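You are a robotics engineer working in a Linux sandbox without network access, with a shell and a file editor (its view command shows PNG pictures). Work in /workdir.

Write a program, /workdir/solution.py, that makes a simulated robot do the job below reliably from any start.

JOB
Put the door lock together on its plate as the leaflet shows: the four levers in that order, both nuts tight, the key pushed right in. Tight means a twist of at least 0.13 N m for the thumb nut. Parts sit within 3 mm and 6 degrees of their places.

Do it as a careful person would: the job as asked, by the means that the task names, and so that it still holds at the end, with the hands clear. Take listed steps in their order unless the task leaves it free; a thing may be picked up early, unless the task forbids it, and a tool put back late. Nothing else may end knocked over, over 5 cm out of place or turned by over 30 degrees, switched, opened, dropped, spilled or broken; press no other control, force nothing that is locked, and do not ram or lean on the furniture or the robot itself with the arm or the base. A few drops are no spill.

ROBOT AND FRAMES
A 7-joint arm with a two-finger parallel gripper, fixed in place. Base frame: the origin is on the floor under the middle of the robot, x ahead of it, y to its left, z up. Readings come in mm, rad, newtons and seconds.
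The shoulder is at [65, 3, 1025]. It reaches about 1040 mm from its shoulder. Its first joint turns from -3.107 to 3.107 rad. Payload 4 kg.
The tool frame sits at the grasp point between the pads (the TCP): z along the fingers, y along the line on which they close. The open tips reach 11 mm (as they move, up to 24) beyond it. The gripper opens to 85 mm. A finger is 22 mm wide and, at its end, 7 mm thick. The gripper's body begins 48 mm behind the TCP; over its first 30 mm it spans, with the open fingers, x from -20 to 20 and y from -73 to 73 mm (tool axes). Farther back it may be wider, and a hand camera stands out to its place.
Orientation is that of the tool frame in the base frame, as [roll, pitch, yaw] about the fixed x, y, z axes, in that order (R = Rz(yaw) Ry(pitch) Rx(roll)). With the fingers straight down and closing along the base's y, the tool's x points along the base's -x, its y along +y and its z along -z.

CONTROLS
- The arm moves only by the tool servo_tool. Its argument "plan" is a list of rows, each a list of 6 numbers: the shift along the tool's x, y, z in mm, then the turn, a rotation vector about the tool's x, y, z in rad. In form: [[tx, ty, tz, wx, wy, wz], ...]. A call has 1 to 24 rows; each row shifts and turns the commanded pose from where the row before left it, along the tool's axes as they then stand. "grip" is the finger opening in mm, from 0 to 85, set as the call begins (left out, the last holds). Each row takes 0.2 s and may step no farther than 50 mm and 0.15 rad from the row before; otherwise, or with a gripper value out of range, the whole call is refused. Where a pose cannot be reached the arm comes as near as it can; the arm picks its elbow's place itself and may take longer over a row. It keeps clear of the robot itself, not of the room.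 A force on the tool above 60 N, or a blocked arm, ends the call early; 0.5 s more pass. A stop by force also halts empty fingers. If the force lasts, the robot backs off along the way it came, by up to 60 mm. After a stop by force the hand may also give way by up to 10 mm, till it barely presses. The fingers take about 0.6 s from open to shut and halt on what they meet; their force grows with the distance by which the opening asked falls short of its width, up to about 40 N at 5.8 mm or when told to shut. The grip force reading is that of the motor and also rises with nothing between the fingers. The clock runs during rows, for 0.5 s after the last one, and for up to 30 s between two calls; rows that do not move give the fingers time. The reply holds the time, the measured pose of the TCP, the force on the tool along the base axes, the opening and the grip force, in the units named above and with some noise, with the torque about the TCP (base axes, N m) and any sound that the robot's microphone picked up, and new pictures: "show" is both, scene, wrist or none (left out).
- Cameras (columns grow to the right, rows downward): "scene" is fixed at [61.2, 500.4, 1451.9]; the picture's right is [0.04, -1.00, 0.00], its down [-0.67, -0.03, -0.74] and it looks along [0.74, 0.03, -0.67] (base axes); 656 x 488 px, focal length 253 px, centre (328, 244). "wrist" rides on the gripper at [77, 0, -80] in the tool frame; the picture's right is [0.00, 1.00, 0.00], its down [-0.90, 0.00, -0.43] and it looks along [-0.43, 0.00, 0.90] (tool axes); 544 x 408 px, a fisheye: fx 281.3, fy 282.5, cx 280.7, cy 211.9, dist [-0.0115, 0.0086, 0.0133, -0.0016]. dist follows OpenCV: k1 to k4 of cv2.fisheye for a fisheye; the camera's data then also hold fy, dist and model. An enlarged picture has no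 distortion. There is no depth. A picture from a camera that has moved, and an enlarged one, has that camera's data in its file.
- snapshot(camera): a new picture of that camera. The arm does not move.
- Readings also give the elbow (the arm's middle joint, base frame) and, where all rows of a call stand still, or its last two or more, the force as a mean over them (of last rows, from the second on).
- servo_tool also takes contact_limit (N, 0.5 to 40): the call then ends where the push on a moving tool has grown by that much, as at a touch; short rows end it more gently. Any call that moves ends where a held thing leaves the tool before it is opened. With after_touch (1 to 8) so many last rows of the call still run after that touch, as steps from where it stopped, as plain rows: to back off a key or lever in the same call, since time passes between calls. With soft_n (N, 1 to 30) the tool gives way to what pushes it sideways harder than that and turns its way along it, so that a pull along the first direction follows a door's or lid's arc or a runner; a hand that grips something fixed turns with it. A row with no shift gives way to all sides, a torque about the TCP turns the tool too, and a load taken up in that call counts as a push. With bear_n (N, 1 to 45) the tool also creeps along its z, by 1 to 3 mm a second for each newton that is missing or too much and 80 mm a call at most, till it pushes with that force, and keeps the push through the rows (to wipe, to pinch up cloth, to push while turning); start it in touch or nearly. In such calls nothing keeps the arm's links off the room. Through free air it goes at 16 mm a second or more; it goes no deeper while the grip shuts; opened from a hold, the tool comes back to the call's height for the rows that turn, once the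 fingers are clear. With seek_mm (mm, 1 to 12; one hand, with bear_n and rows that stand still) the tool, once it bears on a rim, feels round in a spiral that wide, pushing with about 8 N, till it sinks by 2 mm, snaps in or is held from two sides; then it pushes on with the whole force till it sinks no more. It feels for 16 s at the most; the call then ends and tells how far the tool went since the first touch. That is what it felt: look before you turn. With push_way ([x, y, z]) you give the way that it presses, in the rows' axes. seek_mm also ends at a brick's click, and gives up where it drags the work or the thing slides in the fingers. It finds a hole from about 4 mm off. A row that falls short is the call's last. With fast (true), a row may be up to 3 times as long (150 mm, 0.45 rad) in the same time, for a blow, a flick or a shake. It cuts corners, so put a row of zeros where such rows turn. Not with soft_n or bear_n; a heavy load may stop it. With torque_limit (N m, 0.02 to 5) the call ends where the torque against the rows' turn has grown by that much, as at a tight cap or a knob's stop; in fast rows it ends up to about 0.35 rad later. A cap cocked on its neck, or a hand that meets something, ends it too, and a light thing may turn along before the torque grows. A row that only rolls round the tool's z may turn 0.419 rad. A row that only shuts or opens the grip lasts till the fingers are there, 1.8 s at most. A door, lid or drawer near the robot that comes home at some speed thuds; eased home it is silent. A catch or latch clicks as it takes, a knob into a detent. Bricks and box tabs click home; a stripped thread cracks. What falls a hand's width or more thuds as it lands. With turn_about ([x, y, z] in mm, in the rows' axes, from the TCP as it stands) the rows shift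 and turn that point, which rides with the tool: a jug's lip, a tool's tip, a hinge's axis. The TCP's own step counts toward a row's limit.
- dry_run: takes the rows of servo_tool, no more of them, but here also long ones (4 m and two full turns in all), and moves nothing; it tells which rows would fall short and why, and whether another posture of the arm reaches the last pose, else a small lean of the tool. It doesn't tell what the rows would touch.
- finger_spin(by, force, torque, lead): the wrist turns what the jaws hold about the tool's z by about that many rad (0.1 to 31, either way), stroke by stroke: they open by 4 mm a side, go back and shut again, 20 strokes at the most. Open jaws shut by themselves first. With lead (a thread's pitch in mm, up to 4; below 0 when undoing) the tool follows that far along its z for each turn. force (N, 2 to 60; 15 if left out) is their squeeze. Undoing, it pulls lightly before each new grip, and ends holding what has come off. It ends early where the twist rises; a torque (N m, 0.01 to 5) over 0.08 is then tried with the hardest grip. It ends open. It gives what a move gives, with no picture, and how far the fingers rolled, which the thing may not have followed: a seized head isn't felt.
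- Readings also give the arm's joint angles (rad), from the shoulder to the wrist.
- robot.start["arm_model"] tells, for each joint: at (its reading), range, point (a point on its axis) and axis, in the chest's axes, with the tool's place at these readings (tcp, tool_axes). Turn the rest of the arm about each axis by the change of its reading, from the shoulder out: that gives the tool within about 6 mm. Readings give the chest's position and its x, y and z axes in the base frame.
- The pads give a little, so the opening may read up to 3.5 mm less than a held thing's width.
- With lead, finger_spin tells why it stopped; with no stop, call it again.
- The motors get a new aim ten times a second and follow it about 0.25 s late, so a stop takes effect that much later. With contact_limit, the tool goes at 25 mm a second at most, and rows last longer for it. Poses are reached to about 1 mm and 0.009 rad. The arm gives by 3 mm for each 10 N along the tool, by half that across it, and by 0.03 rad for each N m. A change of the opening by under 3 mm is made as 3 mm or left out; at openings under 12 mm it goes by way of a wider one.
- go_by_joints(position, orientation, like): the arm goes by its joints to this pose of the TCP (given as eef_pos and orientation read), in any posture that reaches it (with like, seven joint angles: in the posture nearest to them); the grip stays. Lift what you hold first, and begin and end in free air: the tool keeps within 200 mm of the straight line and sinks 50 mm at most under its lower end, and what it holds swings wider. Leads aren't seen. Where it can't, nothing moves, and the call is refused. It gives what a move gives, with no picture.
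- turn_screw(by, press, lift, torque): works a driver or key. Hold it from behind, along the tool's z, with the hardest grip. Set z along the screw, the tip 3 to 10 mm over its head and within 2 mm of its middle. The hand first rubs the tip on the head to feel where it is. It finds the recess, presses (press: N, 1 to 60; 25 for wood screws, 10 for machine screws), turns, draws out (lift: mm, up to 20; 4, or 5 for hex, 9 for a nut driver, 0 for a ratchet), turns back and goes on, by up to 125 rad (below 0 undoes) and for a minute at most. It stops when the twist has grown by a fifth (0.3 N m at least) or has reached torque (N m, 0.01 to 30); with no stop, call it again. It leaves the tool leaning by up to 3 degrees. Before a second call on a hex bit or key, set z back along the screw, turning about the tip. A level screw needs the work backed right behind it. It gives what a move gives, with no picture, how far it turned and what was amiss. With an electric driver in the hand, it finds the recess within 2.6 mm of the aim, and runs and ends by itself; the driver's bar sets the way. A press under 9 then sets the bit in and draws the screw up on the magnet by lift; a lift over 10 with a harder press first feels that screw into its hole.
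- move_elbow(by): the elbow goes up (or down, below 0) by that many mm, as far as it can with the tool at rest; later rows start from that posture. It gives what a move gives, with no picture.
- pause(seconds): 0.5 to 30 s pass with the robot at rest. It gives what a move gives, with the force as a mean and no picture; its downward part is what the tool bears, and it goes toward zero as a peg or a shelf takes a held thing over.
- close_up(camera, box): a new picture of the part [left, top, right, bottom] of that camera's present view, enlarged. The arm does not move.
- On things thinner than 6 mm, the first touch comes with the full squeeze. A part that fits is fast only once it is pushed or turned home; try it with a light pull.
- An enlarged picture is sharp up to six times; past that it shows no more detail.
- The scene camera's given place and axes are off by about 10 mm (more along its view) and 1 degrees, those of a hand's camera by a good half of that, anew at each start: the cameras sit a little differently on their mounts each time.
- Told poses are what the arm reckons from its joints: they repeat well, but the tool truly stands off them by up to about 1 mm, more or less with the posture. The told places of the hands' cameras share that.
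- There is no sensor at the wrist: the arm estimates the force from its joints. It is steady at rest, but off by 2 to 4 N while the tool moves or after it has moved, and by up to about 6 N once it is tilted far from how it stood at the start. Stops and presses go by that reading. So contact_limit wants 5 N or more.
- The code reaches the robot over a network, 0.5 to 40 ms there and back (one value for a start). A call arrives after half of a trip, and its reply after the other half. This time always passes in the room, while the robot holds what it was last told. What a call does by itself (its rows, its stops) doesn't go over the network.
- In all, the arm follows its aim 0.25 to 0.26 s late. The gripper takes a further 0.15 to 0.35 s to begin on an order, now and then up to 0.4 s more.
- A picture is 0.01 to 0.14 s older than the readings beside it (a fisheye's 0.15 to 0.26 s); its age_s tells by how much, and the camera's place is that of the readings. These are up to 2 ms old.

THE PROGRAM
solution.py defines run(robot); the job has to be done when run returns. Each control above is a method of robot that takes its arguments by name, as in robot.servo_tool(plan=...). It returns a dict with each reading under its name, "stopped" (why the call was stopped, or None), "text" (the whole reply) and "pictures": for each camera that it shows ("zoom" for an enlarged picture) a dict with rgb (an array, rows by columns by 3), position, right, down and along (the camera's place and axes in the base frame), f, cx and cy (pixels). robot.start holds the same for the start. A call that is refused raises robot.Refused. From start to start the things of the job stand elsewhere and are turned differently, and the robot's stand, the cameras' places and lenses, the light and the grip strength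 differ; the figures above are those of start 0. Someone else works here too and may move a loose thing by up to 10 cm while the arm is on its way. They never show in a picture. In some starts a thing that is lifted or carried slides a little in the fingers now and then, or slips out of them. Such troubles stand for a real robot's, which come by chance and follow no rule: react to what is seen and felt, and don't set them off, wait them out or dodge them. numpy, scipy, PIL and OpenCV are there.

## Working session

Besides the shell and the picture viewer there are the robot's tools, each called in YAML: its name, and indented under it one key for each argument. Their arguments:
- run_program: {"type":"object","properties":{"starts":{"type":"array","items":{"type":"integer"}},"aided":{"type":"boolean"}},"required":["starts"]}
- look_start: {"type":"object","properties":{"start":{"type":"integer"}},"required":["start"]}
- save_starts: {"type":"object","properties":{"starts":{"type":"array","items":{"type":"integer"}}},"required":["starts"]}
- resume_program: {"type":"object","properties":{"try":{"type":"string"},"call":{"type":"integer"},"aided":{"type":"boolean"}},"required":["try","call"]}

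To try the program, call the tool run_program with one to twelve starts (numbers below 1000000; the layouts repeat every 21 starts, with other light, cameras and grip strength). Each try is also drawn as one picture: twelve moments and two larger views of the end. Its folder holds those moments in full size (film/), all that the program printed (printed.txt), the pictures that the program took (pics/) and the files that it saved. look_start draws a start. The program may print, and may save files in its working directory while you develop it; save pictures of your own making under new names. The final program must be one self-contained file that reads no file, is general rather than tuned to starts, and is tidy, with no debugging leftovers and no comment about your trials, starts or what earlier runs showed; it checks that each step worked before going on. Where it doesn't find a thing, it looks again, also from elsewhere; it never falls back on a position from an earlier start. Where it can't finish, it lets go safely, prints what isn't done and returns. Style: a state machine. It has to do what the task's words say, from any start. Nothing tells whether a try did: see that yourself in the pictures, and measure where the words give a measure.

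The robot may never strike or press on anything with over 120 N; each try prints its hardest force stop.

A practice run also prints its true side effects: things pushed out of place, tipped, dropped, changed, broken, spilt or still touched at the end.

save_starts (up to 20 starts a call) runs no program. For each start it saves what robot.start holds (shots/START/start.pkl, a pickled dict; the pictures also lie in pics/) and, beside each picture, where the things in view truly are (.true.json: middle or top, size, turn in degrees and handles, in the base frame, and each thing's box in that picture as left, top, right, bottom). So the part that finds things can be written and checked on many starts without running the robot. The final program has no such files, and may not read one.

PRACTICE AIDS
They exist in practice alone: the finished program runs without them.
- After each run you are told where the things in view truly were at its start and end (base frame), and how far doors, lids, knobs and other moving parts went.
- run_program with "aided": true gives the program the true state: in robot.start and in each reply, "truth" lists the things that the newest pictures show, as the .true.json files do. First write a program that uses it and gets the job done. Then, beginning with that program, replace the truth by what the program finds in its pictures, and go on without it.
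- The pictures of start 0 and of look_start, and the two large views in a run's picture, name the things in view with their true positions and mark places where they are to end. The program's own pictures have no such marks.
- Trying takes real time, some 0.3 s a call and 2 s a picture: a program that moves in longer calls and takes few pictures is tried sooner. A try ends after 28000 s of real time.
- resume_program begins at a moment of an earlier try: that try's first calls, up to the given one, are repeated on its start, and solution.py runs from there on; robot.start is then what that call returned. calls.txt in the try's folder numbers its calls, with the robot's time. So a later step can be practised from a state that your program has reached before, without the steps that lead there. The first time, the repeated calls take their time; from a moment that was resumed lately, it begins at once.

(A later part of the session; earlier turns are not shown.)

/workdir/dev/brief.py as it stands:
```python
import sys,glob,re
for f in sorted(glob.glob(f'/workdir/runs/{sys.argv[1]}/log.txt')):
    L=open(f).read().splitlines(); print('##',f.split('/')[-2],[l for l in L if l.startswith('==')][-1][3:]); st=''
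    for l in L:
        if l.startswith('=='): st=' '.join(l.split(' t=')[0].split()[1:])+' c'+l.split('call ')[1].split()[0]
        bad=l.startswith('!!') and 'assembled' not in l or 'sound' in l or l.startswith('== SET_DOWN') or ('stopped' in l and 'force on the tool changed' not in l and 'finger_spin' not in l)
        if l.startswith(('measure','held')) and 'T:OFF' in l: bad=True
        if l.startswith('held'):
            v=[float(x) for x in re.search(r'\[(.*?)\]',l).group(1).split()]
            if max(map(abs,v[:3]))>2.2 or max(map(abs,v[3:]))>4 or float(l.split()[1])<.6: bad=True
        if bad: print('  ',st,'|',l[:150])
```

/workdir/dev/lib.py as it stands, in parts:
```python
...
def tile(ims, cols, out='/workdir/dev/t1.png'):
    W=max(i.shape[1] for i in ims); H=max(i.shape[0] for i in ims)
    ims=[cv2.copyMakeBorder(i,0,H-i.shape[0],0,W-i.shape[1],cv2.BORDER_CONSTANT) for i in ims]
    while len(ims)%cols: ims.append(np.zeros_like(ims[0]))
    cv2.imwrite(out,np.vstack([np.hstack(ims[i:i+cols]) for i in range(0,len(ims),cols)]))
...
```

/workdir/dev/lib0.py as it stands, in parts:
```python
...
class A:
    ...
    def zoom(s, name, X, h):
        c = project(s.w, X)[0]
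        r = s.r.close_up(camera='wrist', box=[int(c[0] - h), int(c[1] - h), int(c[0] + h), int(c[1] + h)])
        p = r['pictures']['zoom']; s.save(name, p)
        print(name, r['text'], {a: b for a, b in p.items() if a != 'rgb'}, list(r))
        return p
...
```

```bash
cd /workdir && cp -r src /tmp/src_049; python3 dev/brief.py '049_*' | cut -c1-200; grep -h "inserted True" runs/049*/log.txt | cut -c1-160; awk '/== ALIGN key/{f=1} f' runs/049_start25/log.txt | cut -c1-200 | head -50
```

```text
## 049_start21 FINISH  t=1501 call 566 cpu 37
## 049_start22 FINISH  t=1435 call 569 cpu 41
   LOCATE key c527 | measure key 0.83 [265.4 -84.5 -20.7   0.1   0.  179.4] 2 True T:OFF d=[4.1 3.8 1.2] tilt=0/0 yaw+179
## 049_start23 FINISH  t=1437 call 579 cpu 42
   LOCATE bolt c69 | measure bolt 0.49 [ -10.4  -86.3  -12.     9.7   -2.  -129.4] 2 True T:OFF d=[0.4 2.5 2.5] tilt=9/12 yaw-178
   LOCATE bolt c69 | !! locate: the bolt is no longer in its place
   INSERT right nut c495 | !! insert: the right nut does not go in
## 049_start24 FINISH  t=1453 call 547 cpu 48
   INSERT bolt c77 | held 0.59 [ 0.16  0.1  -0.6  -0.16  2.56  0.17] T:ok d=[0.9 0.9 1.2] tilt=2/1 yaw+0
   LOCATE key c505 | measure key 0.85 [265.3 -84.9 -21.1  -0.1   0.3 179.3] 2 True T:OFF d=[5.4 5.4 1. ] tilt=0/0 yaw+179
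## 049_start25 FINISH  t=1358 call 547 cpu 57
   ALIGN bolt c72 | held 0.92 [ 0.34 -0.31 -3.64 -0.06 -1.85  0.09] T:OFF d=[-1.7  0.5  2.7] tilt=1/0 yaw+0
   ALIGN bolt c72 | held 0.87 [ 0.39  0.1  -1.97 -0.03 -1.57 -0.13] T:OFF d=[-2.1  1.4  3. ] tilt=1/2 yaw+0
   INSERT bolt c81 | held 0.91 [-0.63 -0.23  3.95  0.11  3.05  0.07] T:ok d=[-1.6  0.1  2. ] tilt=2/3 yaw+0
   SET_DOWN black lever c243 | == SET_DOWN black lever t=421 call 243 cpu 27
   ALIGN key c501 | held 0.92 [ 0.78 -0.63 -2.22 -0.21  0.02 -0.34] T:ok d=[-0.3  0.4  1.8] tilt=0/1 yaw+0
   INSERT key c505 | !! insert: the key does not go in
   INSERT key c516 | !! insert: the key does not go in
## 049_start26 FINISH  t=1492 call 600 cpu 43
   INSERT left sleeve c356 | !! insert: the left sleeve does not go in
## 049_start27 FINISH  t=1401 call 565 cpu 63
   DRAG copper lever c171 | !! the copper lever seems to have moved
   LOCATE copper lever c175 | measure copper lever 0.26 [-160.2   98.1  -21.9   20.8    0.1 -180. ] 2 False T:OFF d=[-39.8  13.4   1.4] tilt=20/0 yaw+174
   LOCATE copper lever c175 | !! locate: the copper lever is no longer in its place
   INSERT left sleeve c316 | !! insert: the left sleeve does not go in
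## 049_start28 FINISH  t=1316 call 525 cpu 34
   LOCATE copper lever c188 | measure copper lever 0.58 [-215.8  -14.   -23.9    0.9   -9.9   25.5] 2 True T:OFF d=[ 0.5  1.9 -3.3] tilt=9/0 yaw-6
   PICK copper lever c195 | !! the copper lever seems to have moved
   SET_DOWN black lever c249 | == SET_DOWN black lever t=444 call 249 cpu 22
inserted True 3.0 [-0.35  0.13 -3.29] [0.5, -0.1, 1.5] misfit 0.38 3.4
inserted True 3.0 [-0.03  0.34 -3.18] [1.0, 2.0, 0.7] misfit 0.4 3.21
inserted True 3.0 [ 0.34  0.24 -3.28] [1.0, -0.8, 2.9] misfit 0.52 3.39
inserted True 3.0 [-0.3   0.09 -5.2 ] [1.3, -1.9, 0.3] misfit 0.16 5.58
inserted True 3.0 [-0.18  0.31 -2.04] [-2.8, -1.3, 1.0] misfit 0.4 2.68
inserted True 3.0 [-0.04 -0.23 -3.15] [-4.9, 0.5, 2.3] misfit 0.42 3.42
inserted True 2.0 [  0.11  -0.31 -16.06] [-1.8, 0.9, 2.6] misfit 0.28 16.1
inserted True 2.0 [ -0.08  -0.5  -16.33] [-2.2, 0.5, 2.0] misfit 0.52 16.4
inserted True 1.7 [-16.63   0.89 -28.37] [-0.1, -1.1, 0.8] misfit 1.07 32.84
inserted True 3.0 [ 0.54  0.27 -3.27] [0.3, -2.5, 2.2] misfit 0.73 3.29
inserted True 3.0 [-0.3   0.16 -2.92] [-0.7, -0.2, 2.2] misfit 0.32 3.19
inserted True 1.0 [ -5.23  -0.34 -31.7 ] [1.9, -0.1, 2.4] misfit 0.71 31.97
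inserted True 3.0 [-0.52  0.19 -2.99] [0.7, 0.2, 3.2] misfit 0.55 3.09
== ALIGN key t=1255 call 501 cpu 45
held 0.92 [ 0.78 -0.63 -2.22 -0.21  0.02 -0.34] T:ok d=[-0.3  0.4  1.8] tilt=0/1 yaw+0
plate 0.91 [ 0.58  0.88  0.14  0.    0.   -0.21]
== INSERT key t=1262 call 505 cpu 49
  stopped: servo_tool stopped in row 10: the force on the tool changed by as much as was asked; the commanded pose now lies on the row's line, as far along as the tool got
inserted True 2.0 [  0.11  -0.31 -16.06] [-1.8, 0.9, 2.6] misfit 0.28 16.1
!! insert: the key does not go in
== RECOVER key t=1277 call 510 cpu 49
== ALIGN key t=1280 call 512 cpu 49
held 0.96 [-0.07 -0.07 -0.27 -0.22  0.43 -0.24] T:ok d=[0.2 0.5 2.2] tilt=0/1 yaw+1
plate 0.94 [ 0.68  0.91  0.08  0.    0.   -0.22]
== INSERT key t=1283 call 516 cpu 53
  stopped: servo_tool stopped in row 10: the force on the tool changed by as much as was asked; the commanded pose now lies on the row's line, as far along as the tool got
inserted True 2.0 [ -0.08  -0.5  -16.33] [-2.2, 0.5, 2.0] misfit 0.52 16.4
!! insert: the key does not go in
== RECOVER key t=1297 call 521 cpu 53
== ALIGN key t=1300 call 523 cpu 53
held 0.95 [ 0.21  0.06 -0.07  0.08 -0.43 -0.26] T:ok d=[-0.7  0.7  2.1] tilt=0/1 yaw+1
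plate 0.93 [ 0.53  0.77  0.1   0.    0.01 -0.22]
== INSERT key t=1304 call 527 cpu 57
inserted False 2.0 [ 0.03 -0.26 -0.9 ] [-0.2, 0.9, 2.2] misfit 0.27 0.94
== PRESS key t=1319 call 532 cpu 57
  stopped: servo_tool stopped in row 9: the force on the tool changed by as much as was asked; the commanded pose now lies on the row's line, as far along as the tool got
press True 0.22 [-0.8, 1.3, 3.8]
unloaded [ 0.31 -0.12 -0.2   0.23 -0.2  -0.13] [-1.6, 1.7, 3.4]
== RELEASE key t=1326 call 536 cpu 57
== CHECK key t=1332 call 538 cpu 57
measure key 0.84 [  0.2 -11.7   0.   -0.   -0.   -1.5] 2 True T:ok d=[-1.   1.2  0.8] tilt=0/0 yaw+0
bow [ 0.23  0.35 -1.45] -1.55 True
== FINISH  t=1358 call 547 cpu 57
!! The lock is assembled.
```

run_program:
  starts: [29,30,31,32,34,35,36,37,38,39,40,54]
  aided: true

```text
start 29: the program ran to its end; ended at 1128 s after 602 calls; force stops 0; side effects: none; picture: runs/050_start29/film.png
truly, at the start (base frame, mm): lock bolt middle [516.0, 293.0, 754.0], turned -99.0 degrees; brass lever middle [462.0, 539.0, 749.0], turned -47.0 degrees; blued lever middle [356.0, 420.0, 746.0], turned -23.0 degrees; copper lever middle [518.0, 587.0, 749.0], turned -59.0 degrees; black lever middle [393.0, 517.0, 749.0], turned -46.0 degrees; spacer sleeve middle [569.0, 529.0, 751.0], turned -144.0 degrees; spacer sleeve middle [737.0, 229.0, 751.0], turned 22.0 degrees; lock cover middle [707.0, 343.0, 752.0], turned 37.0 degrees; door key middle [698.0, 168.0, 775.0], turned -45.0 degrees; thumb nut middle [597.0, 200.0, 748.0], turned -26.0 degrees; thumb nut middle [662.0, 113.0, 748.0], turned 35.0 degrees; knurled nut middle [148.0, 552.0, 749.0], turned 135.0 degrees; leaflet middle [708.0, 553.0, 995.0], turned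 -45.0 degrees; knurled nut middle [187.0, 590.0, 749.0], turned 135.0 degrees
truly, at the end (base frame, mm): lock bolt middle [591.0, 417.0, 769.0], turned -45.0 degrees; lock cover middle [574.0, 417.0, 776.0], turned -45.0 degrees; door key middle [698.0, 168.0, 775.0], turned -45.0 degrees; thumb nut middle [533.0, 290.0, 748.0], turned -165.0 degrees; thumb nut middle [662.0, 113.0, 748.0], turned 35.0 degrees
align: stopped in row 5: the held thing left the tool; the commanded pose is now the measured one
align: stopped in row 10: the held thing left the tool; the commanded pose is now the measured one
set_down: there is no room to put the nut down
set_down: there is no room to put the nut down
set_down: there is no room to put the nut down
set_down: there is no room to put the nut down
set_down: there is no room to put the nut down
set_down: there is no room to put the nut down
set_down: there is no room to put the nut down
set_down: there is no room to put the nut down
set_down: there is no room to put the nut down
set_down: there is no room to put the nut down
set_down: there is no room to put the nut down
set_down: there is no room to put the nut down
set_down: there is no room to put the nut down
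set_down: there is no room to put the nut down
set_down: there is no room to put the nut down
set_down: there is no room to put the nut down
Not done: left nut, right nut, key

start 30: the program ran to its end; ended at 1407 s after 561 calls; force stops 0; side effects: none; picture: runs/050_start30/film.png
truly, at the start (base frame, mm): lock bolt middle [260.0, 529.0, 746.0], turned -4.0 degrees; brass lever middle [301.0, 680.0, 749.0], turned -39.0 degrees; blued lever middle [207.0, 616.0, 749.0], turned -49.0 degrees; copper lever middle [367.0, 743.0, 749.0], turned -59.0 degrees; black lever middle [264.0, 646.0, 749.0], turned -45.0 degrees; spacer sleeve middle [484.0, 629.0, 751.0], turned -120.0 degrees; spacer sleeve middle [660.0, 370.0, 751.0], turned -134.0 degrees; lock cover middle [592.0, 427.0, 752.0], turned -103.0 degrees; door key middle [557.0, 309.0, 775.0], turned -45.0 degrees; thumb nut middle [442.0, 378.0, 748.0], turned -27.0 degrees; thumb nut middle [462.0, 312.0, 748.0], turned -95.0 degrees; green drawer middle [663.0, 250.0, 784.0], turned -45.0 degrees; teal drawer middle [740.0, 327.0, 784.0], turned -45.0 degrees; blue drawer middle [762.0, 151.0, 784.0], turned -45.0 degrees; leaflet middle [567.0, 694.0, 995.0], turned -45.0 degrees
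truly, at the end (base frame, mm): lock bolt middle [450.0, 558.0, 769.0], turned -46.0 degrees; blued lever middle [434.0, 570.0, 771.0], turned -44.0 degrees; lock cover middle [432.0, 559.0, 776.0], turned -45.0 degrees; door key middle [421.0, 547.0, 796.0], turned -45.0 degrees; thumb nut middle [390.0, 580.0, 796.0], turned 80.0 degrees; thumb nut middle [453.0, 518.0, 796.0], turned 13.0 degrees
The lock is assembled.

start 31: the program ran to its end; ended at 674 s after 330 calls; force stops 0; side effects: none; picture: runs/050_start31/film.png
truly, at the start (base frame, mm): lock bolt middle [468.0, 256.0, 746.0], turned 47.0 degrees; brass lever middle [377.0, 548.0, 749.0], turned -45.0 degrees; blued lever middle [258.0, 434.0, 746.0], turned -75.0 degrees; copper lever middle [417.0, 615.0, 749.0], turned -36.0 degrees; black lever middle [355.0, 498.0, 749.0], turned -46.0 degrees; spacer sleeve middle [520.0, 515.0, 751.0], turned -131.0 degrees; spacer sleeve middle [530.0, 236.0, 751.0], turned 123.0 degrees; lock cover middle [686.0, 293.0, 752.0], turned 73.0 degrees; door key middle [628.0, 168.0, 775.0], turned -45.0 degrees; thumb nut middle [591.0, 326.0, 748.0], turned -131.0 degrees; thumb nut middle [609.0, 88.0, 748.0], turned 140.0 degrees; green drawer middle [733.0, 108.0, 784.0], turned -45.0 degrees; leaflet middle [638.0, 553.0, 995.0], turned -45.0 degrees
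truly, at the end (base frame, mm): lock bolt middle [468.0, 256.0, 746.0], turned 47.0 degrees; brass lever middle [377.0, 548.0, 749.0], turned -45.0 degrees; blued lever middle [258.0, 434.0, 746.0], turned -75.0 degrees; copper lever middle [417.0, 615.0, 749.0], turned -36.0 degrees; black lever middle [355.0, 498.0, 749.0], turned -46.0 degrees; spacer sleeve middle [520.0, 515.0, 751.0], turned -131.0 degrees; spacer sleeve middle [530.0, 236.0, 751.0], turned 123.0 degrees; lock cover middle [686.0, 293.0, 752.0], turned 73.0 degrees; door key middle [628.0, 168.0, 775.0], turned -45.0 degrees; thumb nut middle [591.0, 326.0, 748.0], turned -131.0 degrees; thumb nut middle [609.0, 88.0, 748.0], turned 140.0 degrees
calibrate: the pictures of the plate do not agree
calibrate: the pictures of the plate do not agree
calibrate: the pictures of the plate do not agree
calibrate: the pictures of the plate do not agree
calibrate: the pictures of the plate do not agree
calibrate: the pictures of the plate do not agree
calibrate: the pictures of the plate do not agree
calibrate: the pictures of the plate do not agree
calibrate: the pictures of the plate do not agree
calibrate: the pictures of the plate do not agree
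calibrate: the pictures of the plate do not agree
calibrate: the pictures of the plate do not agree
calibrate: the pictures of the plate do not agree
calibrate: the pictures of the plate do not agree
calibrate: the pictures of the plate do not agree
calibrate: the pictures of the plate do not agree
Not done: bolt, brass lever, blued lever, copper lever, black lever, left sleeve, right sleeve, cover, left nut, right nut, key

start 32: the program ran to its end; ended at 1733 s after 650 calls; force stops 0; side effects: none; picture: runs/050_start32/film.png
truly, at the start (base frame, mm): lock bolt middle [360.0, 367.0, 752.0], turned 152.0 degrees; brass lever middle [388.0, 556.0, 749.0], turned -45.0 degrees; blued lever middle [291.0, 462.0, 749.0], turned -45.0 degrees; copper lever middle [465.0, 582.0, 748.0], turned -41.0 degrees; black lever middle [348.0, 494.0, 749.0], turned -40.0 degrees; spacer sleeve middle [462.0, 366.0, 751.0], turned 136.0 degrees; spacer sleeve middle [543.0, 235.0, 751.0], turned 46.0 degrees; lock cover middle [647.0, 385.0, 752.0], turned 112.0 degrees; door key middle [628.0, 168.0, 775.0], turned -45.0 degrees; thumb nut middle [485.0, 262.0, 748.0], turned 41.0 degrees; thumb nut middle [603.0, 320.0, 748.0], turned -155.0 degrees; green drawer middle [733.0, 108.0, 784.0], turned -45.0 degrees
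truly, at the end (base frame, mm): lock bolt middle [520.0, 416.0, 769.0], turned -45.0 degrees; lock cover middle [502.0, 417.0, 776.0], turned -46.0 degrees; door key middle [491.0, 409.0, 797.0], turned -46.0 degrees; thumb nut middle [461.0, 438.0, 796.0], turned 151.0 degrees; thumb nut middle [523.0, 376.0, 796.0], turned -45.0 degrees
align: stopped in row 5: the held thing left the tool; the commanded pose is now the measured one
check: the key does not sit right
The lock is assembled.

start 34: the program ran to its end; ended at 1469 s after 564 calls; force stops 0; side effects: none; picture: runs/050_start34/film.png
truly, at the start (base frame, mm): lock bolt middle [248.0, 332.0, 746.0], turned 122.0 degrees; brass lever middle [344.0, 520.0, 749.0], turned -48.0 degrees; blued lever middle [287.0, 394.0, 747.0], turned -40.0 degrees; copper lever middle [435.0, 552.0, 747.0], turned -38.0 degrees; black lever middle [294.0, 466.0, 749.0], turned -45.0 degrees; spacer sleeve middle [535.0, 174.0, 751.0], turned -46.0 degrees; spacer sleeve middle [378.0, 358.0, 751.0], turned 89.0 degrees; lock cover middle [630.0, 277.0, 752.0], turned 10.0 degrees; door key middle [592.0, 133.0, 775.0], turned -45.0 degrees; thumb nut middle [460.0, 243.0, 748.0], turned 9.0 degrees; thumb nut middle [452.0, 135.0, 748.0], turned 173.0 degrees; knurled nut middle [42.0, 516.0, 749.0], turned 135.0 degrees; knurled nut middle [81.0, 555.0, 749.0], turned 135.0 degrees; knurled nut middle [0.0, 559.0, 749.0], turned 135.0 degrees; knurled nut middle [39.0, 598.0, 749.0], turned 135.0 degrees; brass cap middle [124.0, 598.0, 746.0], turned 135.0 degrees
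truly, at the end (base frame, mm): lock bolt middle [485.0, 381.0, 769.0], turned -45.0 degrees; blued lever middle [469.0, 393.0, 771.0], turned -44.0 degrees; lock cover middle [467.0, 381.0, 776.0], turned -46.0 degrees; door key middle [455.0, 370.0, 796.0], turned -45.0 degrees; thumb nut middle [426.0, 403.0, 796.0], turned 114.0 degrees; thumb nut middle [488.0, 341.0, 796.0], turned -82.0 degrees; leaflet middle [602.0, 517.0, 995.0], turned -45.0 degrees
The lock is assembled.

start 35: the program ran to its end; ended at 1509 s after 617 calls; force stops 0; side effects: none; picture: runs/050_start35/film.png
truly, at the start (base frame, mm): lock bolt middle [427.0, 355.0, 754.0], turned -13.0 degrees; brass lever middle [420.0, 561.0, 749.0], turned -45.0 degrees; blued lever middle [340.0, 442.0, 747.0], turned -52.0 degrees; copper lever middle [498.0, 601.0, 747.0], turned -35.0 degrees; black lever middle [360.0, 554.0, 749.0], turned -50.0 degrees; spacer sleeve middle [582.0, 230.0, 751.0], turned 87.0 degrees; spacer sleeve middle [514.0, 265.0, 751.0], turned 27.0 degrees; lock cover middle [670.0, 383.0, 752.0], turned -114.0 degrees; door key middle [663.0, 203.0, 775.0], turned -45.0 degrees; thumb nut middle [625.0, 271.0, 748.0], turned -168.0 degrees; thumb nut middle [612.0, 134.0, 748.0], turned -24.0 degrees; green drawer middle [769.0, 144.0, 784.0], turned -45.0 degrees
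truly, at the end (base frame, mm): lock bolt middle [556.0, 452.0, 769.0], turned -45.0 degrees; blued lever middle [540.0, 464.0, 771.0], turned -45.0 degrees; lock cover middle [538.0, 453.0, 776.0], turned -46.0 degrees; door key middle [528.0, 443.0, 796.0], turned -45.0 degrees; thumb nut middle [496.0, 474.0, 796.0], turned -55.0 degrees; thumb nut middle [559.0, 412.0, 796.0], turned 83.0 degrees
locate: the black lever is no longer in its place
check: the key does not sit right
The lock is assembled.

start 36: the program ran to its end; ended at 1597 s after 658 calls; force stops 0; side effects: none; picture: runs/050_start36/film.png
truly, at the start (base frame, mm): lock bolt middle [676.0, 152.0, 746.0], turned 17.0 degrees; brass lever middle [704.0, 221.0, 749.0], turned -90.0 degrees; blued lever middle [573.0, 180.0, 748.0], turned -88.0 degrees; copper lever middle [773.0, 176.0, 747.0], turned -78.0 degrees; black lever middle [653.0, 239.0, 749.0], turned -93.0 degrees; spacer sleeve middle [786.0, -201.0, 751.0], turned 74.0 degrees; lock cover middle [548.0, -6.0, 753.0], turned 166.0 degrees; door key middle [613.0, -225.0, 775.0], turned -90.0 degrees; thumb nut middle [655.0, -118.0, 748.0], turned -158.0 degrees; thumb nut middle [518.0, -159.0, 748.0], turned 97.0 degrees; knurled nut middle [495.0, 435.0, 749.0], turned 90.0 degrees; knurled nut middle [550.0, 435.0, 749.0], turned 90.0 degrees; knurled nut middle [495.0, 495.0, 749.0], turned 90.0 degrees; knurled nut middle [550.0, 495.0, 749.0], turned 90.0 degrees
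truly, at the end (base frame, mm): lock bolt middle [712.0, 27.0, 769.0], turned -90.0 degrees; blued lever middle [710.0, 47.0, 771.0], turned -89.0 degrees; lock cover middle [700.0, 40.0, 776.0], turned -90.0 degrees; door key middle [686.0, 41.0, 796.0], turned -90.0 degrees; thumb nut middle [686.0, 84.0, 796.0], turned -49.0 degrees; thumb nut middle [686.0, -4.0, 796.0], turned -155.0 degrees
the sleeve seems to have moved
locate: the sleeve is no longer in its place
locate: the sleeve is not to be seen
The lock is assembled.

start 37: the program ran to its end; ended at 1720 s after 681 calls; force stops 0; side effects: none; picture: runs/050_start37/film.png
truly, at the start (base frame, mm): lock bolt middle [430.0, 301.0, 754.0], turned -164.0 degrees; brass lever middle [361.0, 534.0, 749.0], turned -43.0 degrees; blued lever middle [289.0, 431.0, 749.0], turned -46.0 degrees; copper lever middle [429.0, 575.0, 749.0], turned -46.0 degrees; black lever middle [338.0, 480.0, 749.0], turned -46.0 degrees; spacer sleeve middle [552.0, 184.0, 751.0], turned -177.0 degrees; spacer sleeve middle [534.0, 515.0, 751.0], turned -102.0 degrees; lock cover middle [640.0, 329.0, 752.0], turned 45.0 degrees; door key middle [628.0, 168.0, 775.0], turned -45.0 degrees; thumb nut middle [497.0, 254.0, 748.0], turned -173.0 degrees; thumb nut middle [463.0, 204.0, 748.0], turned -68.0 degrees; knurled nut middle [78.0, 552.0, 749.0], turned 135.0 degrees; knurled nut middle [117.0, 590.0, 749.0], turned 135.0 degrees; knurled nut middle [35.0, 594.0, 749.0], turned 135.0 degrees; knurled nut middle [74.0, 633.0, 749.0], turned 135.0 degrees; brass cap middle [159.0, 633.0, 746.0], turned 135.0 degrees
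truly, at the end (base frame, mm): lock bolt middle [520.0, 417.0, 769.0], turned -45.0 degrees; blued lever middle [505.0, 428.0, 771.0], turned -45.0 degrees; lock cover middle [502.0, 417.0, 776.0], turned -46.0 degrees; door key middle [492.0, 407.0, 796.0], turned -44.0 degrees; thumb nut middle [461.0, 438.0, 796.0], turned -61.0 degrees; thumb nut middle [523.0, 376.0, 796.0], turned 41.0 degrees
the cover seems to have moved
locate: the cover is no longer in its place
locate: the cover is not to be seen
The lock is assembled.

start 38: the program ran to its end; ended at 702 s after 356 calls; force stops 0; side effects: none; picture: runs/050_start38/film.png
truly, at the start (base frame, mm): lock bolt middle [337.0, 319.0, 753.0], turned 155.0 degrees; brass lever middle [354.0, 522.0, 749.0], turned -42.0 degrees; blued lever middle [240.0, 403.0, 747.0], turned -37.0 degrees; copper lever middle [380.0, 571.0, 749.0], turned -45.0 degrees; black lever middle [309.0, 473.0, 749.0], turned -44.0 degrees; spacer sleeve middle [319.0, 259.0, 751.0], turned -146.0 degrees; spacer sleeve middle [534.0, 274.0, 751.0], turned -137.0 degrees; lock cover middle [680.0, 264.0, 752.0], turned -55.0 degrees; door key middle [592.0, 133.0, 775.0], turned -45.0 degrees; thumb nut middle [398.0, 185.0, 748.0], turned -92.0 degrees; thumb nut middle [465.0, 177.0, 748.0], turned -48.0 degrees; leaflet middle [602.0, 517.0, 995.0], turned -45.0 degrees
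truly, at the end (base frame, mm): lock bolt middle [337.0, 319.0, 753.0], turned 155.0 degrees; brass lever middle [354.0, 522.0, 749.0], turned -42.0 degrees; blued lever middle [240.0, 403.0, 747.0], turned -37.0 degrees; copper lever middle [380.0, 571.0, 749.0], turned -45.0 degrees; black lever middle [309.0, 473.0, 749.0], turned -44.0 degrees; spacer sleeve middle [319.0, 259.0, 751.0], turned -146.0 degrees; spacer sleeve middle [534.0, 274.0, 751.0], turned -137.0 degrees; lock cover middle [680.0, 264.0, 752.0], turned -55.0 degrees; door key middle [592.0, 133.0, 775.0], turned -45.0 degrees; thumb nut middle [398.0, 185.0, 748.0], turned -92.0 degrees; thumb nut middle [465.0, 177.0, 748.0], turned -48.0 degrees; leaflet middle [602.0, 517.0, 995.0], turned -45.0 degrees
calibrate: the pictures of the plate do not agree
calibrate: the pictures of the plate do not agree
calibrate: the pictures of the plate do not agree
calibrate: the pictures of the plate do not agree
calibrate: the pictures of the plate do not agree
calibrate: the pictures of the plate do not agree
calibrate: the pictures of the plate do not agree
calibrate: the pictures of the plate do not agree
calibrate: the pictures of the plate do not agree
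calibrate: the pictures of the plate do not agree
calibrate: the pictures of the plate do not agree
calibrate: the pictures of the plate do not agree
calibrate: the pictures of the plate do not agree
calibrate: the pictures of the plate do not agree
calibrate: the pictures of the plate do not agree
calibrate: the pictures of the plate do not agree
Not done: bolt, brass lever, blued lever, copper lever, black lever, left sleeve, right sleeve, cover, left nut, right nut, key

start 39: the program ran to its end; ended at 1609 s after 626 calls; force stops 0; side effects: none; picture: runs/050_start39/film.png
truly, at the start (base frame, mm): lock bolt middle [215.0, 377.0, 746.0], turned 114.0 degrees; brass lever middle [342.0, 512.0, 749.0], turned -45.0 degrees; blued lever middle [256.0, 426.0, 749.0], turned -45.0 degrees; copper lever middle [405.0, 570.0, 748.0], turned -50.0 degrees; black lever middle [298.0, 465.0, 749.0], turned -51.0 degrees; spacer sleeve middle [496.0, 249.0, 751.0], turned -99.0 degrees; spacer sleeve middle [500.0, 177.0, 751.0], turned 96.0 degrees; lock cover middle [688.0, 216.0, 752.0], turned 52.0 degrees; door key middle [592.0, 133.0, 775.0], turned -45.0 degrees; thumb nut middle [437.0, 206.0, 748.0], turned 23.0 degrees; thumb nut middle [504.0, 108.0, 748.0], turned 124.0 degrees; green drawer middle [698.0, 73.0, 784.0], turned -45.0 degrees; blue drawer middle [797.0, -26.0, 784.0], turned -45.0 degrees
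truly, at the end (base frame, mm): lock bolt middle [485.0, 382.0, 769.0], turned -45.0 degrees; blued lever middle [469.0, 393.0, 771.0], turned -45.0 degrees; lock cover middle [466.0, 383.0, 776.0], turned -45.0 degrees; door key middle [457.0, 372.0, 796.0], turned -45.0 degrees; thumb nut middle [426.0, 403.0, 796.0], turned 131.0 degrees; thumb nut middle [488.0, 341.0, 796.0], turned -126.0 degrees; leaflet middle [599.0, 519.0, 995.0], turned -45.0 degrees
align: stopped in row 4: the held thing left the tool; the commanded pose is now the measured one
The lock is assembled.

start 40: the program ran to its end; ended at 1472 s after 549 calls; force stops 0; side effects: none; picture: runs/050_start40/film.png
truly, at the start (base frame, mm): lock bolt middle [234.0, 488.0, 746.0], turned -66.0 degrees; brass lever middle [359.0, 648.0, 749.0], turned -44.0 degrees; blued lever middle [266.0, 575.0, 749.0], turned -48.0 degrees; copper lever middle [439.0, 681.0, 747.0], turned -51.0 degrees; black lever middle [305.0, 616.0, 749.0], turned -47.0 degrees; spacer sleeve middle [545.0, 437.0, 751.0], turned -8.0 degrees; spacer sleeve middle [382.0, 437.0, 753.0], turned -83.0 degrees; lock cover middle [608.0, 373.0, 752.0], turned 162.0 degrees; door key middle [592.0, 274.0, 775.0], turned -45.0 degrees; thumb nut middle [465.0, 410.0, 748.0], turned 169.0 degrees; thumb nut middle [321.0, 393.0, 748.0], turned -119.0 degrees; knurled nut middle [42.0, 658.0, 749.0], turned 135.0 degrees; knurled nut middle [81.0, 696.0, 749.0], turned 135.0 degrees; brass cap middle [124.0, 739.0, 746.0], turned 135.0 degrees; knurled nut middle [0.0, 700.0, 749.0], turned 135.0 degrees; knurled nut middle [39.0, 739.0, 749.0], turned 135.0 degrees
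truly, at the end (base frame, mm): lock bolt middle [485.0, 523.0, 769.0], turned -44.0 degrees; lock cover middle [466.0, 523.0, 776.0], turned -46.0 degrees; door key middle [456.0, 513.0, 796.0], turned -45.0 degrees; thumb nut middle [426.0, 544.0, 796.0], turned -40.0 degrees; thumb nut middle [488.0, 482.0, 796.0], turned -11.0 degrees
The lock is assembled.

start 54: the program ran to its end; ended at 1562 s after 563 calls; force stops 0; side effects: none; picture: runs/050_start54/film.png
truly, at the start (base frame, mm): lock bolt middle [274.0, 416.0, 746.0], turned -31.0 degrees; brass lever middle [376.0, 545.0, 749.0], turned -41.0 degrees; blued lever middle [294.0, 462.0, 749.0], turned -48.0 degrees; copper lever middle [442.0, 611.0, 748.0], turned -51.0 degrees; black lever middle [329.0, 506.0, 749.0], turned -47.0 degrees; spacer sleeve middle [790.0, 282.0, 751.0], turned -172.0 degrees; spacer sleeve middle [482.0, 327.0, 751.0], turned -52.0 degrees; lock cover middle [630.0, 309.0, 752.0], turned 48.0 degrees; door key middle [628.0, 168.0, 775.0], turned -45.0 degrees; thumb nut middle [484.0, 238.0, 748.0], turned -180.0 degrees; thumb nut middle [519.0, 188.0, 748.0], turned -126.0 degrees; knurled nut middle [78.0, 552.0, 749.0], turned 135.0 degrees; knurled nut middle [117.0, 590.0, 749.0], turned 135.0 degrees; knurled nut middle [35.0, 594.0, 749.0], turned 135.0 degrees; knurled nut middle [74.0, 633.0, 749.0], turned 135.0 degrees; brass cap middle [159.0, 633.0, 746.0], turned 135.0 degrees
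truly, at the end (base frame, mm): lock bolt middle [521.0, 417.0, 769.0], turned -45.0 degrees; blued lever middle [505.0, 429.0, 771.0], turned -45.0 degrees; lock cover middle [501.0, 417.0, 776.0], turned -45.0 degrees; door key middle [491.0, 407.0, 796.0], turned -45.0 degrees; thumb nut middle [461.0, 438.0, 796.0], turned -69.0 degrees; thumb nut middle [523.0, 376.0, 796.0], turned -15.0 degrees
The lock is assembled.
```

```bash
cd /workdir && grep -h calibrated runs/050_start31/log.txt | head -3;  grep -h calibrated runs/050_start38/log.txt | head -3; for r in runs/049* runs/050*; do echo -n "$(basename $r) "; grep -h calibrated $r/log.txt | head -1; done; ls runs/050_start31/pics | head -12; cat src/c_vision.py | sed -n 1,215p
```

```text
calibrated 5 0.39 [501.63 405.54 764.33] [2.15 5.34 3.09] [-0.05  0.14]
calibrated 5 0.38 [501.69 405.53 764.11] [0.54 4.35 3.64] [ 0.01 -0.03]
calibrated 5 0.39 [501.82 405.54 764.52] [1.02 4.63 3.57] [0.01 0.04]
calibrated 5 0.39 [467.11 394.06 763.32] [-1.15 -2.11 -3.34] [0.03 0.12]
calibrated 5 0.36 [467.07 394.33 762.66] [-0.53 -3.1  -3.  ] [-0.02  0.12]
calibrated 5 0.38 [467.04 394.17 762.84] [-0.67 -2.2  -2.88] [0.05 0.12]
049_start21 calibrated 5 1.11 [501.26 415.98 763.27] [ 0.78  3.28 -7.28] [-0.   -0.08]
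049_start22 calibrated 6 1.04 [502.74 488.5  763.36] [ 2.4   0.39 -4.41] [0.09 0.03]
049_start23 calibrated 6 0.95 [431.25 560.51 763.44] [-3.21 -2.54  4.  ] [0.08 0.05]
049_start24 calibrated 6 0.92 [573.63 418.85 763.66] [-1.96  4.93  2.4 ] [0.12 0.17]
049_start25 calibrated 5 0.85 [501.1  418.49 763.22] [0.86 0.52 8.83] [ 0.16 -0.04]
049_start26 calibrated 6 1.08 [ 417.8  -501.77  763.32] [ 6.66  7.8  21.9 ] [-0.01  0.04]
049_start27 calibrated 5 0.95 [359.44 487.15 763.58] [-1.44  6.36 -6.11] [0.01 0.1 ]
049_start28 calibrated 6 1.0 [466.98 522.75 763.36] [2.86 5.83 0.43] [-0.08 -0.08]
050_start29 calibrated 6 1.07 [573.03 418.13 763.23] [-2.06 -5.28  9.83] [0.14 0.02]
050_start30 calibrated 6 1.02 [431.18 559.54 763.51] [-0.79  1.93 -5.24] [ 0.09 -0.02]
050_start31 calibrated 5 0.39 [501.63 405.54 764.33] [2.15 5.34 3.09] [-0.05  0.14]
050_start32 calibrated 5 1.06 [502.23 418.43 763.48] [ -0.1   -2.88 -13.8 ] [0.02 0.04]
050_start34 calibrated 5 0.99 [466.34 382.91 763.22] [-1.3   3.4  -5.77] [-0.1   0.12]
050_start35 calibrated 6 0.99 [538.07 452.08 763.57] [-0.91 -6.23  4.64] [ 0.04 -0.18]
050_start36 calibrated 6 1.1 [700.02  40.89 763.  ] [ 0.53 -2.2   1.98] [0.04 0.02]
050_start37 calibrated 5 1.04 [501.86 418.06 763.39] [-5.57  5.29 -4.35] [-0.01  0.05]
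050_start38 calibrated 5 0.39 [467.11 394.06 763.32] [-1.15 -2.11 -3.34] [0.03 0.12]
050_start39 calibrated 5 1.05 [467.25 380.99 763.61] [ 5.29  2.58 -1.7 ] [ 0.11 -0.07]
050_start40 calibrated 6 1.03 [465.44 524.11 763.12] [-2.86  1.35  8.14] [-0.01  0.12]
050_start54 calibrated 5 1.1 [501.41 416.22 763.24] [ 0.77  5.51 -0.57] [-0.04  0.16]
000_scene.json
000_scene.png
000_wrist.json
000_wrist.png
006_wrist.json
006_wrist.png
007_zoom.json
007_zoom.png
013_zoom.json
013_zoom.png
018_zoom.json
018_zoom.png
# -------------------------------------------------------------------------------------------- seeing

class Picture:
    """A picture of the hand camera, with the tool's pose and the fingers' opening at that moment."""

    def __init__(self, data, tool, opening, mount):
        self.data, self.tool, self.opening, self.mount = data, tool, opening, mount
        self.rgb = np.ascontiguousarray(data['rgb'])
        self.size = np.array(self.rgb.shape[1::-1])
        self.image = cv2.GaussianBlur(np.sqrt(self.rgb.astype(np.float32) * 255), (0, 0), 0.8)
        self.hand = (fingers(opening).grown(0.8) + WRIST.part(slice(0, 1))).at(tool)

    @property
    def camera(self):
        return self.tool @ self.mount

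    def project(self, points, camera=None):
        """Pixels of points in the base frame."""
        camera = self.camera if camera is None else camera
        local = (points - camera[:3, 3]) @ camera[:3, :3]
        data = self.data
        if data.get('model') == 'fisheye':
            radius = np.maximum(np.hypot(local[..., 0], local[..., 1]), 1e-9)
            angle = np.minimum(np.arctan2(radius, local[..., 2]), 1.6)
            scale = angle * np.polyval(np.r_[np.array(data['dist'])[::-1], 1], angle ** 2) / radius
        else:
            scale = 1 / np.maximum(local[..., 2], 1.0)
        return local[..., :2] * scale[..., None] * (data['f'], data.get('fy', data['f'])) + (data['cx'], data['cy'])

    def inside(self, pixels, border=3):
        within = ((pixels > border) & (pixels < self.size - 1 - border)).all(-1)
        if self.data.get('model') == 'fisheye':
            within &= np.linalg.norm(pixels - (self.data['cx'], self.data['cy']), axis=-1) < 1.05 * self.data['f']
        return within

    def shows(self, points, blockers=Boxes()):
        return self.inside(self.project(points)) & ~(self.hand + blockers).hide(self.camera[:3, 3], points)

    def pixels_per_mm(self, point):
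        return self.data['f'] / np.linalg.norm(point - self.camera[:3, 3])

    def edges_of(self, shape, pose, blockers):
        """The shape's edges that should show here, in the shape's own frame."""
        eye = carry(inverse(pose), self.camera[:3, 3])
        points, tangents, outward, outline = shape.edges(eye)
        shown = self.shows(carry(pose, points), blockers) & ~shape.solid.grown(-0.7).hide(eye, points + 0.5 * outward)
        return points[shown], tangents[shown], outward[shown], outline[shown]

    def normals(self, points, tangents):
        pixels = self.project(points)
        way = unit(self.project(points + 0.1 * tangents) - pixels)
        return pixels, np.stack([-way[..., 1], way[..., 0]], -1)

    def nearest_edges(self, pixels, normals, span):
        """How far along each normal the clearest edge lies, and whether there is one."""
        steps = np.arange(-span - 1, span + 1.01, 0.5)
        profile = sample(self.image, pixels[:, None] + steps[:, None] * normals[:, None])
        slope = np.linalg.norm(profile[:, 2:] - profile[:, :-2], axis=2)
        peaks = (slope[:, 1:-1] >= slope[:, :-2]) & (slope[:, 1:-1] >= slope[:, 2:])
        best = (peaks * np.sqrt(slope[:, 1:-1]) * (1 - 0.6 * (steps[2:-2] / (span + 1)) ** 2)).argmax(1)
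        rows = np.arange(len(pixels))
        before, peak, after = (slope[rows, best + k] for k in range(3))
        offset = steps[best + 2] + 0.25 * np.clip((before - after) / np.minimum(before - 2 * peak + after, -1e-6), -2, 2)
        return offset, peaks[rows, best] & (peak > 3.0)

    def tint_of(self, shape, pose, blockers):
        """The colour that shows just inside the shape's outline."""
        points, _, outward, outline = self.edges_of(shape, pose, blockers)
        pixels = self.project(carry(pose, points[outline] - 1.3 * outward[outline]))
        return np.median(tint(sample(self.rgb, pixels[None])[0]), 0) if outline.any() else np.full(3, np.inf)

    def edge_maps(self, zoom):
        """How clearly an edge across each of eight directions shows near each pixel of a smaller copy."""
        image = cv2.resize(self.image, None, fx=zoom, fy=zoom, interpolation=cv2.INTER_AREA)
        dx, dy = cv2.Sobel(image, -1, 1, 0, scale=0.125), cv2.Sobel(image, -1, 0, 1, scale=0.125)
        xx, xy, yy = (dx * dx).sum(2), (dx * dy).sum(2), (dy * dy).sum(2)
        maps = []
        for angle in np.arange(8) * np.pi / 8:
            c, s = np.cos(angle), np.sin(angle)
            power = np.maximum(c * c * xx + 2 * c * s * xy + s * s * yy, 0).astype(np.float32)
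            clear = power / (power + 16) * (power / (xx + yy + 1e-6)) ** 3
            maps.append(cv2.GaussianBlur(cv2.dilate(clear, np.ones((2, 2), np.uint8)), (0, 0), 0.8))
        return np.array(maps)

    def search(self, shape, poses, radius, blockers=Boxes()):
        """Slides each pose over its level plane to where the picture's edges suit it best; gives (score, pose) for each."""
        zoom = min(1.0, 1.3 / self.pixels_per_mm(poses[0][:3, 3]))
        reach = int(np.ceil(radius * 1.3))
        maps = np.pad(self.edge_maps(zoom), ((0, 0), (reach, reach + 1), (reach, reach + 1)))
        windows = np.lib.stride_tricks.sliding_window_view(maps, (2 * reach + 1,) * 2, axis=(1, 2))
        found = []
        for pose in poses:
            points, tangents, _, outline = self.edges_of(shape, pose, blockers)
            if outline.sum() < 12:
                found.append((0.0, pose))
                continue
            pixels, normals = self.normals(carry(pose, points[outline]), tangents[outline] @ pose[:3, :3].T)
            way = np.round(np.arctan2(normals[:, 1], normals[:, 0]) * 8 / np.pi).astype(int) % 8
            columns, rows = np.round((pixels + 0.5) * zoom).astype(int).T
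            scores = windows[way, rows, columns].mean(0)
            best = np.array(np.unravel_index(scores.argmax(), scores.shape))[::-1] - reach
            middle = carry(pose, points.mean(0))
            slopes = (self.project(middle + np.eye(3)[:2]) - self.project(middle)) * zoom
            found.append((float(scores.max()), shift(*np.linalg.solve(slopes.T, best)) @ pose))
        return found


def best_of(scored):
    return max(scored, key=lambda item: item[0])


def sample(image, pixels):
    pixels = pixels.astype(np.float32)
    return cv2.remap(image, pixels[..., 0], pixels[..., 1], cv2.INTER_LINEAR, borderMode=cv2.BORDER_REPLICATE)


def fit_edges(shape, pictures, poses_at, prior, spans, blockers=Boxes(), start=None):
    """Moves a shape until its edges lie on those of the pictures.

    poses_at(x) gives the shape's pose for each picture and the camera's mount, for unknowns x that are expected
    within prior of zero.  Returns x and the share of the shape's outline that was found in place, with a little
    more for its inner edges.
    """
    x, share = np.zeros(len(prior)) if start is None else start, 0.0
    for span in spans:
        poses, mount = poses_at(x)
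        matches, weight, outlines = [], [], []
        for index, (picture, pose) in enumerate(zip(pictures, poses)):
            picture.mount = mount
            points, tangents, _, outline = picture.edges_of(shape, pose, blockers)
            if len(points):
                scale = picture.pixels_per_mm(pose[:3, 3])
                pixels, normals = picture.normals(carry(pose, points), tangents @ pose[:3, :3].T)
                offset, found = picture.nearest_edges(pixels, normals, max(1.5, span * scale))
                matches.append((index, points, pixels + offset[:, None] * normals, normals / scale))
                weight.extend(found * np.where(outline, 1.0, 0.5))
                outlines.extend(outline)
        if sum(outlines) < 20:
            return x, 0.0

        def misses(x):
            poses, mount = poses_at(x)
            return np.concatenate([((pictures[i].project(carry(poses[i], points), pictures[i].tool @ mount) - targets)
                                    * normals).sum(1) for i, points, targets, normals in matches])

        weight, miss, step = np.array(weight), misses(x), np.zeros(len(x))
        slopes = np.stack([(misses(x + nudge) - miss) / 1e-3 for nudge in np.diag(prior * 1e-3)], 1)
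        for _ in range(6):
            trust = weight / (1 + ((miss + slopes @ step) / max(0.12, span / 4)) ** 2) / 0.6 ** 2
            step = -np.linalg.solve(slopes.T @ (slopes * trust[:, None]) + np.eye(len(x)),
                                    slopes.T @ (miss * trust) + x / prior)
        x = x + step * prior
        placed, outlines = (np.abs(miss + slopes @ step) < max(0.3, span / 2)) & (weight > 0), np.array(outlines)
        share = placed[outlines].mean() + 0.15 * placed[~outlines].sum() / max((~outlines).sum(), 15)
    return x, share


def fit_pose(shape, pictures, pose, prior, spans=(2.5, 2.0, 1.5, 1.0, 0.6, 0.5), blockers=Boxes(), pivot=None, start=None):
    """The shape's pose near the given one, and how well it fits.

    prior holds the expected errors in mm and degrees, in the pivot's axes or else in the shape's own.  As the arm's
    told pose is a little off in each posture, every further picture may be shifted slightly against the first.
    """
    mount, pivot = pictures[0].mount, pose @ shift(*shape.points.mean(0)) if pivot is None else pivot
    prior = np.r_[prior[:3], np.radians(prior[3:]), np.full(3 * len(pictures) - 3, 0.4)]

    def poses_at(x):
        first = pivot @ twist(x[:6]) @ inverse(pivot) @ pose
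        return [first] + [shift(*offset) @ first for offset in x[6:].reshape(-1, 3)], mount

    x, share = fit_edges(shape, pictures, poses_at, prior, spans, blockers, start)
    return poses_at(x)[0][0], share


def fit_held(shape, picture, pose, pinch, blockers):
    """The pose of a part that may have sunk in the fingers or swung about the pinch, as (share, pose)."""
    def doubt(slide):
        return np.abs(slide) @ (0.03, 0.02, 0.01, 0, 0.2, 0)

    slides = [np.r_[0, aside, sink, 0, np.radians(angle), 0] for aside, sink, angle in
              itertools.product((0, 3, -3), (0, 3, -3, 6, 9, 12), (0, 5, -5, 10, -10, 16, -16, 23, -23, 31, -31, 40, -40))]
    best = 0.0, pose
    for slide in sorted(slides, key=doubt):
        if best[0] > 1.08 - doubt(slide):
            break
        fit, share = fit_pose(shape, [picture], pose, (2.5, 1, 5, 1, 15, 1), blockers=blockers, pivot=pinch, start=slide)
        best = best_of([best, (share - doubt(untwist(inverse(pinch) @ fit @ inverse(pose) @ pinch)), fit)])
    return best


class TopView:
    """A picture laid flat on a level plane: frame is the plane's pose, area its x and y ranges."""

    def __init__(self, picture, frame, area, scale, blockers=Boxes()):
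        self.frame, self.area, self.scale, self.eye = frame, area, scale, picture.camera[:3, 3]
        x, y = np.meshgrid(np.arange(area[0], area[1], 1 / scale), np.arange(area[2], area[3], 1 / scale))
        points = carry(frame, np.stack([x, y, 0 * x], -1))
        self.rgb = sample(picture.rgb, picture.project(points)).astype(np.float32)
        sparse = points[::4, ::4]
        shown = picture.shows(sparse.reshape(-1, 3), blockers + picture.hand.grown(1.5)).reshape(sparse.shape[:2])
        self.valid = np.repeat(np.repeat(shown, 4, 0), 4, 1)[:x.shape[0], :x.shape[1]].astype(np.float32)

    def stamp(self, outlines, degrees, size, grow=0.0):
        """A mask of the first outline less the others, turned about its origin."""
        masks = []
        for outline in outlines:
            points = np.asarray(outline) @ turn('z', degrees)[:2, :2].T * self.scale + size
            masks.append(cv2.fillPoly(np.zeros((2 * size + 1,) * 2, np.uint8), [np.round(points * 16).astype(np.int32)], 1, shift=4))
        mask = masks[0] * (sum(masks[1:]) == 0)
        disc = cv2.getStructuringElement(cv2.MORPH_ELLIPSE, (2 * int(round(abs(grow) * self.scale)) + 1,) * 2)
        return (cv2.dilate if grow > 0 else cv2.erode)(mask.astype(np.uint8), disc).astype(np.float32)

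    def mean_under(self, values, mask):
        """The mean of the values under the mask at each place, and the share of the mask that is in view."""
        seen = cv2.filter2D(self.valid, -1, mask, borderType=cv2.BORDER_CONSTANT)
```

```bash
cd /workdir && sed -n 215,310p src/c_vision.py; sed -n 1,24p runs/050_start31/calls.txt | tr '\n' ';'; cat runs/050_start31/pics/013_zoom.json; python3 - <<'E'
import cv2,glob,numpy as np
exec(open('/workdir/dev/lib.py').read())
ims=[]
for r in ('050_start31','050_start38'):
    for f in sorted(glob.glob(f'runs/{r}/pics/*zoom.png'))[:3]:
        im=cv2.imread(f); ims.append(cv2.resize(im,(520,int(520*im.shape[0]/im.shape[1]))))
tile(ims,3)
E
```

```text
        seen = cv2.filter2D(self.valid, -1, mask, borderType=cv2.BORDER_CONSTANT)
        total = cv2.filter2D(values * self.valid, -1, mask, borderType=cv2.BORDER_CONSTANT)
        return total / np.maximum(seen, 1), seen / mask.sum()

    def peaks(self, scores, angles, least, apart, most):
        """The best places of a score map, as (score, pose)."""
        found, scores = [], scores.copy()
        while len(found) < most and scores.max() > least:
            row, column = np.unravel_index(scores.argmax(), scores.shape)
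            place = shift(self.area[0] + column / self.scale, self.area[2] + row / self.scale)
            found.append((float(scores[row, column]), self.frame @ place @ turn('z', angles[row, column])))
            cv2.circle(scores, (int(column), int(row)), int(apart * self.scale), -1, -1)
        return found


def plate_candidates(picture, height):
    """Places where a grey rectangle of the plate's size lies within a wooden frame, the likeliest first."""
    view = TopView(picture, shift(z=height), (-500, 950, -950, 950), 0.4)
    grey = np.clip(np.log((view.rgb[..., 2] + 4) / (view.rgb[..., 0] + 4)), -1, 0.4)
    steel, board = [rounded(-64, 64, 34, 1)], [rounded(-82, 82, 50, 1), rounded(-67, 67, 37, 1)]
    scores, angles = np.full(grey.shape, -1, np.float32), np.zeros(grey.shape)
    for degrees in range(0, 180, 6):
        score, seen = 0, 1
        for sign, mask in ((1, view.stamp(steel, degrees, 42, -3)), (-1, view.stamp(board, degrees, 42))):
            mean, share = view.mean_under(grey, mask)
            score = score + sign * mean - np.sqrt(np.maximum(view.mean_under(grey ** 2, mask)[0] - mean ** 2, 0))
            seen = np.minimum(seen, share)
        better = (score > scores) & (seen > 0.6)
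        scores[better], angles[better] = score[better], degrees
    return view.peaks(scores, angles, 0.15, 80, 3)


def tint(rgb):
    """Red against green, blue against green, and brightness, as logarithms."""
    red, green, blue = np.moveaxis(np.log(rgb + 4.0), -1, 0)
    return np.stack([red - green, blue - green, green], -1)


class BenchView(TopView):
    """The bench from above, at the level of what lies on it, with the tint of its wood."""

    def __init__(self, picture, lock):
        level, eye = 12, carry(inverse(lock), picture.camera[:3, 3])
        bench = eye[:2, None] + (np.array(BENCH_TOP) - eye[:2, None]) * (1 - level / (eye[2] - BENCH))
        super().__init__(picture, raised(lock, BENCH + level), bench.ravel(), 0.5)
        self.tints = tint(self.rgb)
        self.wood = np.median(self.tints[self.valid > 0], 0) if self.valid.any() else np.zeros(3)

    def candidates(self, kind, least, most):
        """Places that have a kind's colour in the kind's outline, as (score, pose)."""
        likeness = (self.valid / (1 + kind.mismatch(self.tints - self.wood) ** 4)).astype(np.float32)
        scores, angles = np.zeros(likeness.shape, np.float32), np.zeros(likeness.shape)
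        size = int((np.abs(kind.outline).max() + 22) * self.scale)
        for degrees in [0] if kind.is_round else range(0, 180, 10):
            inner = self.stamp([kind.outline], degrees, size, -2)
            outer = self.stamp([kind.outline], degrees, size, 14) - self.stamp([kind.outline], degrees, size, 6)
            score = cv2.filter2D(likeness, -1, inner / inner.sum() - outer / outer.sum(), borderType=cv2.BORDER_CONSTANT)
            angles[score > scores] = degrees
            scores = np.maximum(score, scores)
        return self.peaks(scores, angles, least, np.abs(kind.outline).max() + 10, most)


def locate(kind, pictures, guesses, radius, blockers, prior):
    """The pose near one of the guesses that suits the pictures best, as (share, pose).

    Of two poses that fit equally well it takes the one that accounts for more edges, and rather the upright one.
    """
    blockers = blockers.part(np.linalg.norm(blockers.centres - guesses[0][:3, 3], axis=1) < 250)
    searches = [picture.search(kind.shape, guesses, radius, blockers) for picture in pictures]
    fits, tried = [], []
    for found in sorted(zip(*searches), key=lambda found: -sum(score for score, _ in found)):
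        pose = found[0][1]
        if any(np.linalg.norm(untwist(inverse(other) @ pose)[3:]) < 0.14 for other in tried):
            continue
        tried.append(pose)
        middle = carry(pose, kind.middle)
        normal, target = 1e-3 * np.eye(3), 1e-3 * middle
        for picture, (_, seen) in zip(pictures, found):
            ray = unit(carry(seen, kind.middle) - picture.camera[:3, 3])
            across = np.eye(3) - np.outer(ray, ray)
            normal, target = normal + across, target + across @ picture.camera[:3, 3]
        pose = shift(*(np.linalg.solve(normal, target) - middle)) @ pose
        pose, share = fit_pose(kind.shape, pictures, pose, prior, blockers=blockers)
        count = sum(picture.edges_of(kind.shape, pose, blockers)[3].sum() for picture in pictures)
        fits.append((share + 0.35 * np.log(count + 1) + 0.02 * pose[2, 2], share, pose))
        if len(tried) > max(5, np.sqrt(len(guesses)) / 2.5):
            break
    return best_of(fits)[1:]


1 1.4 s move_elbow;2 2.9 s pause;3 8.2 s servo_tool;4 10.5 s servo_tool;5 10.5 s snapshot;6 14.4 s close_up;7 16.2 s move_elbow;8 17.8 s pause;9 21.5 s servo_tool;10 21.6 s close_up;11 22.7 s move_elbow;12 24.2 s pause;13 29.0 s servo_tool;14 29.0 s close_up;15 31.0 s move_elbow;16 32.5 s pause;17 35.5 s servo_tool;18 35.5 s close_up;19 40.9 s servo_tool;20 44.1 s servo_tool;21 44.1 s close_up;22 45.3 s move_elbow;23 46.9 s pause;24 49.8 s servo_tool;{"position": [517.9, 429.2, 1012.0], "right": [0.7096, -0.7046, -0.0012], "down": [-0.6591, -0.6645, 0.352], "along": [-0.2488, -0.249, -0.936], "f": 627.8, "cx": 267.9, "cy": 462.4, "age_s": 0.179}
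```

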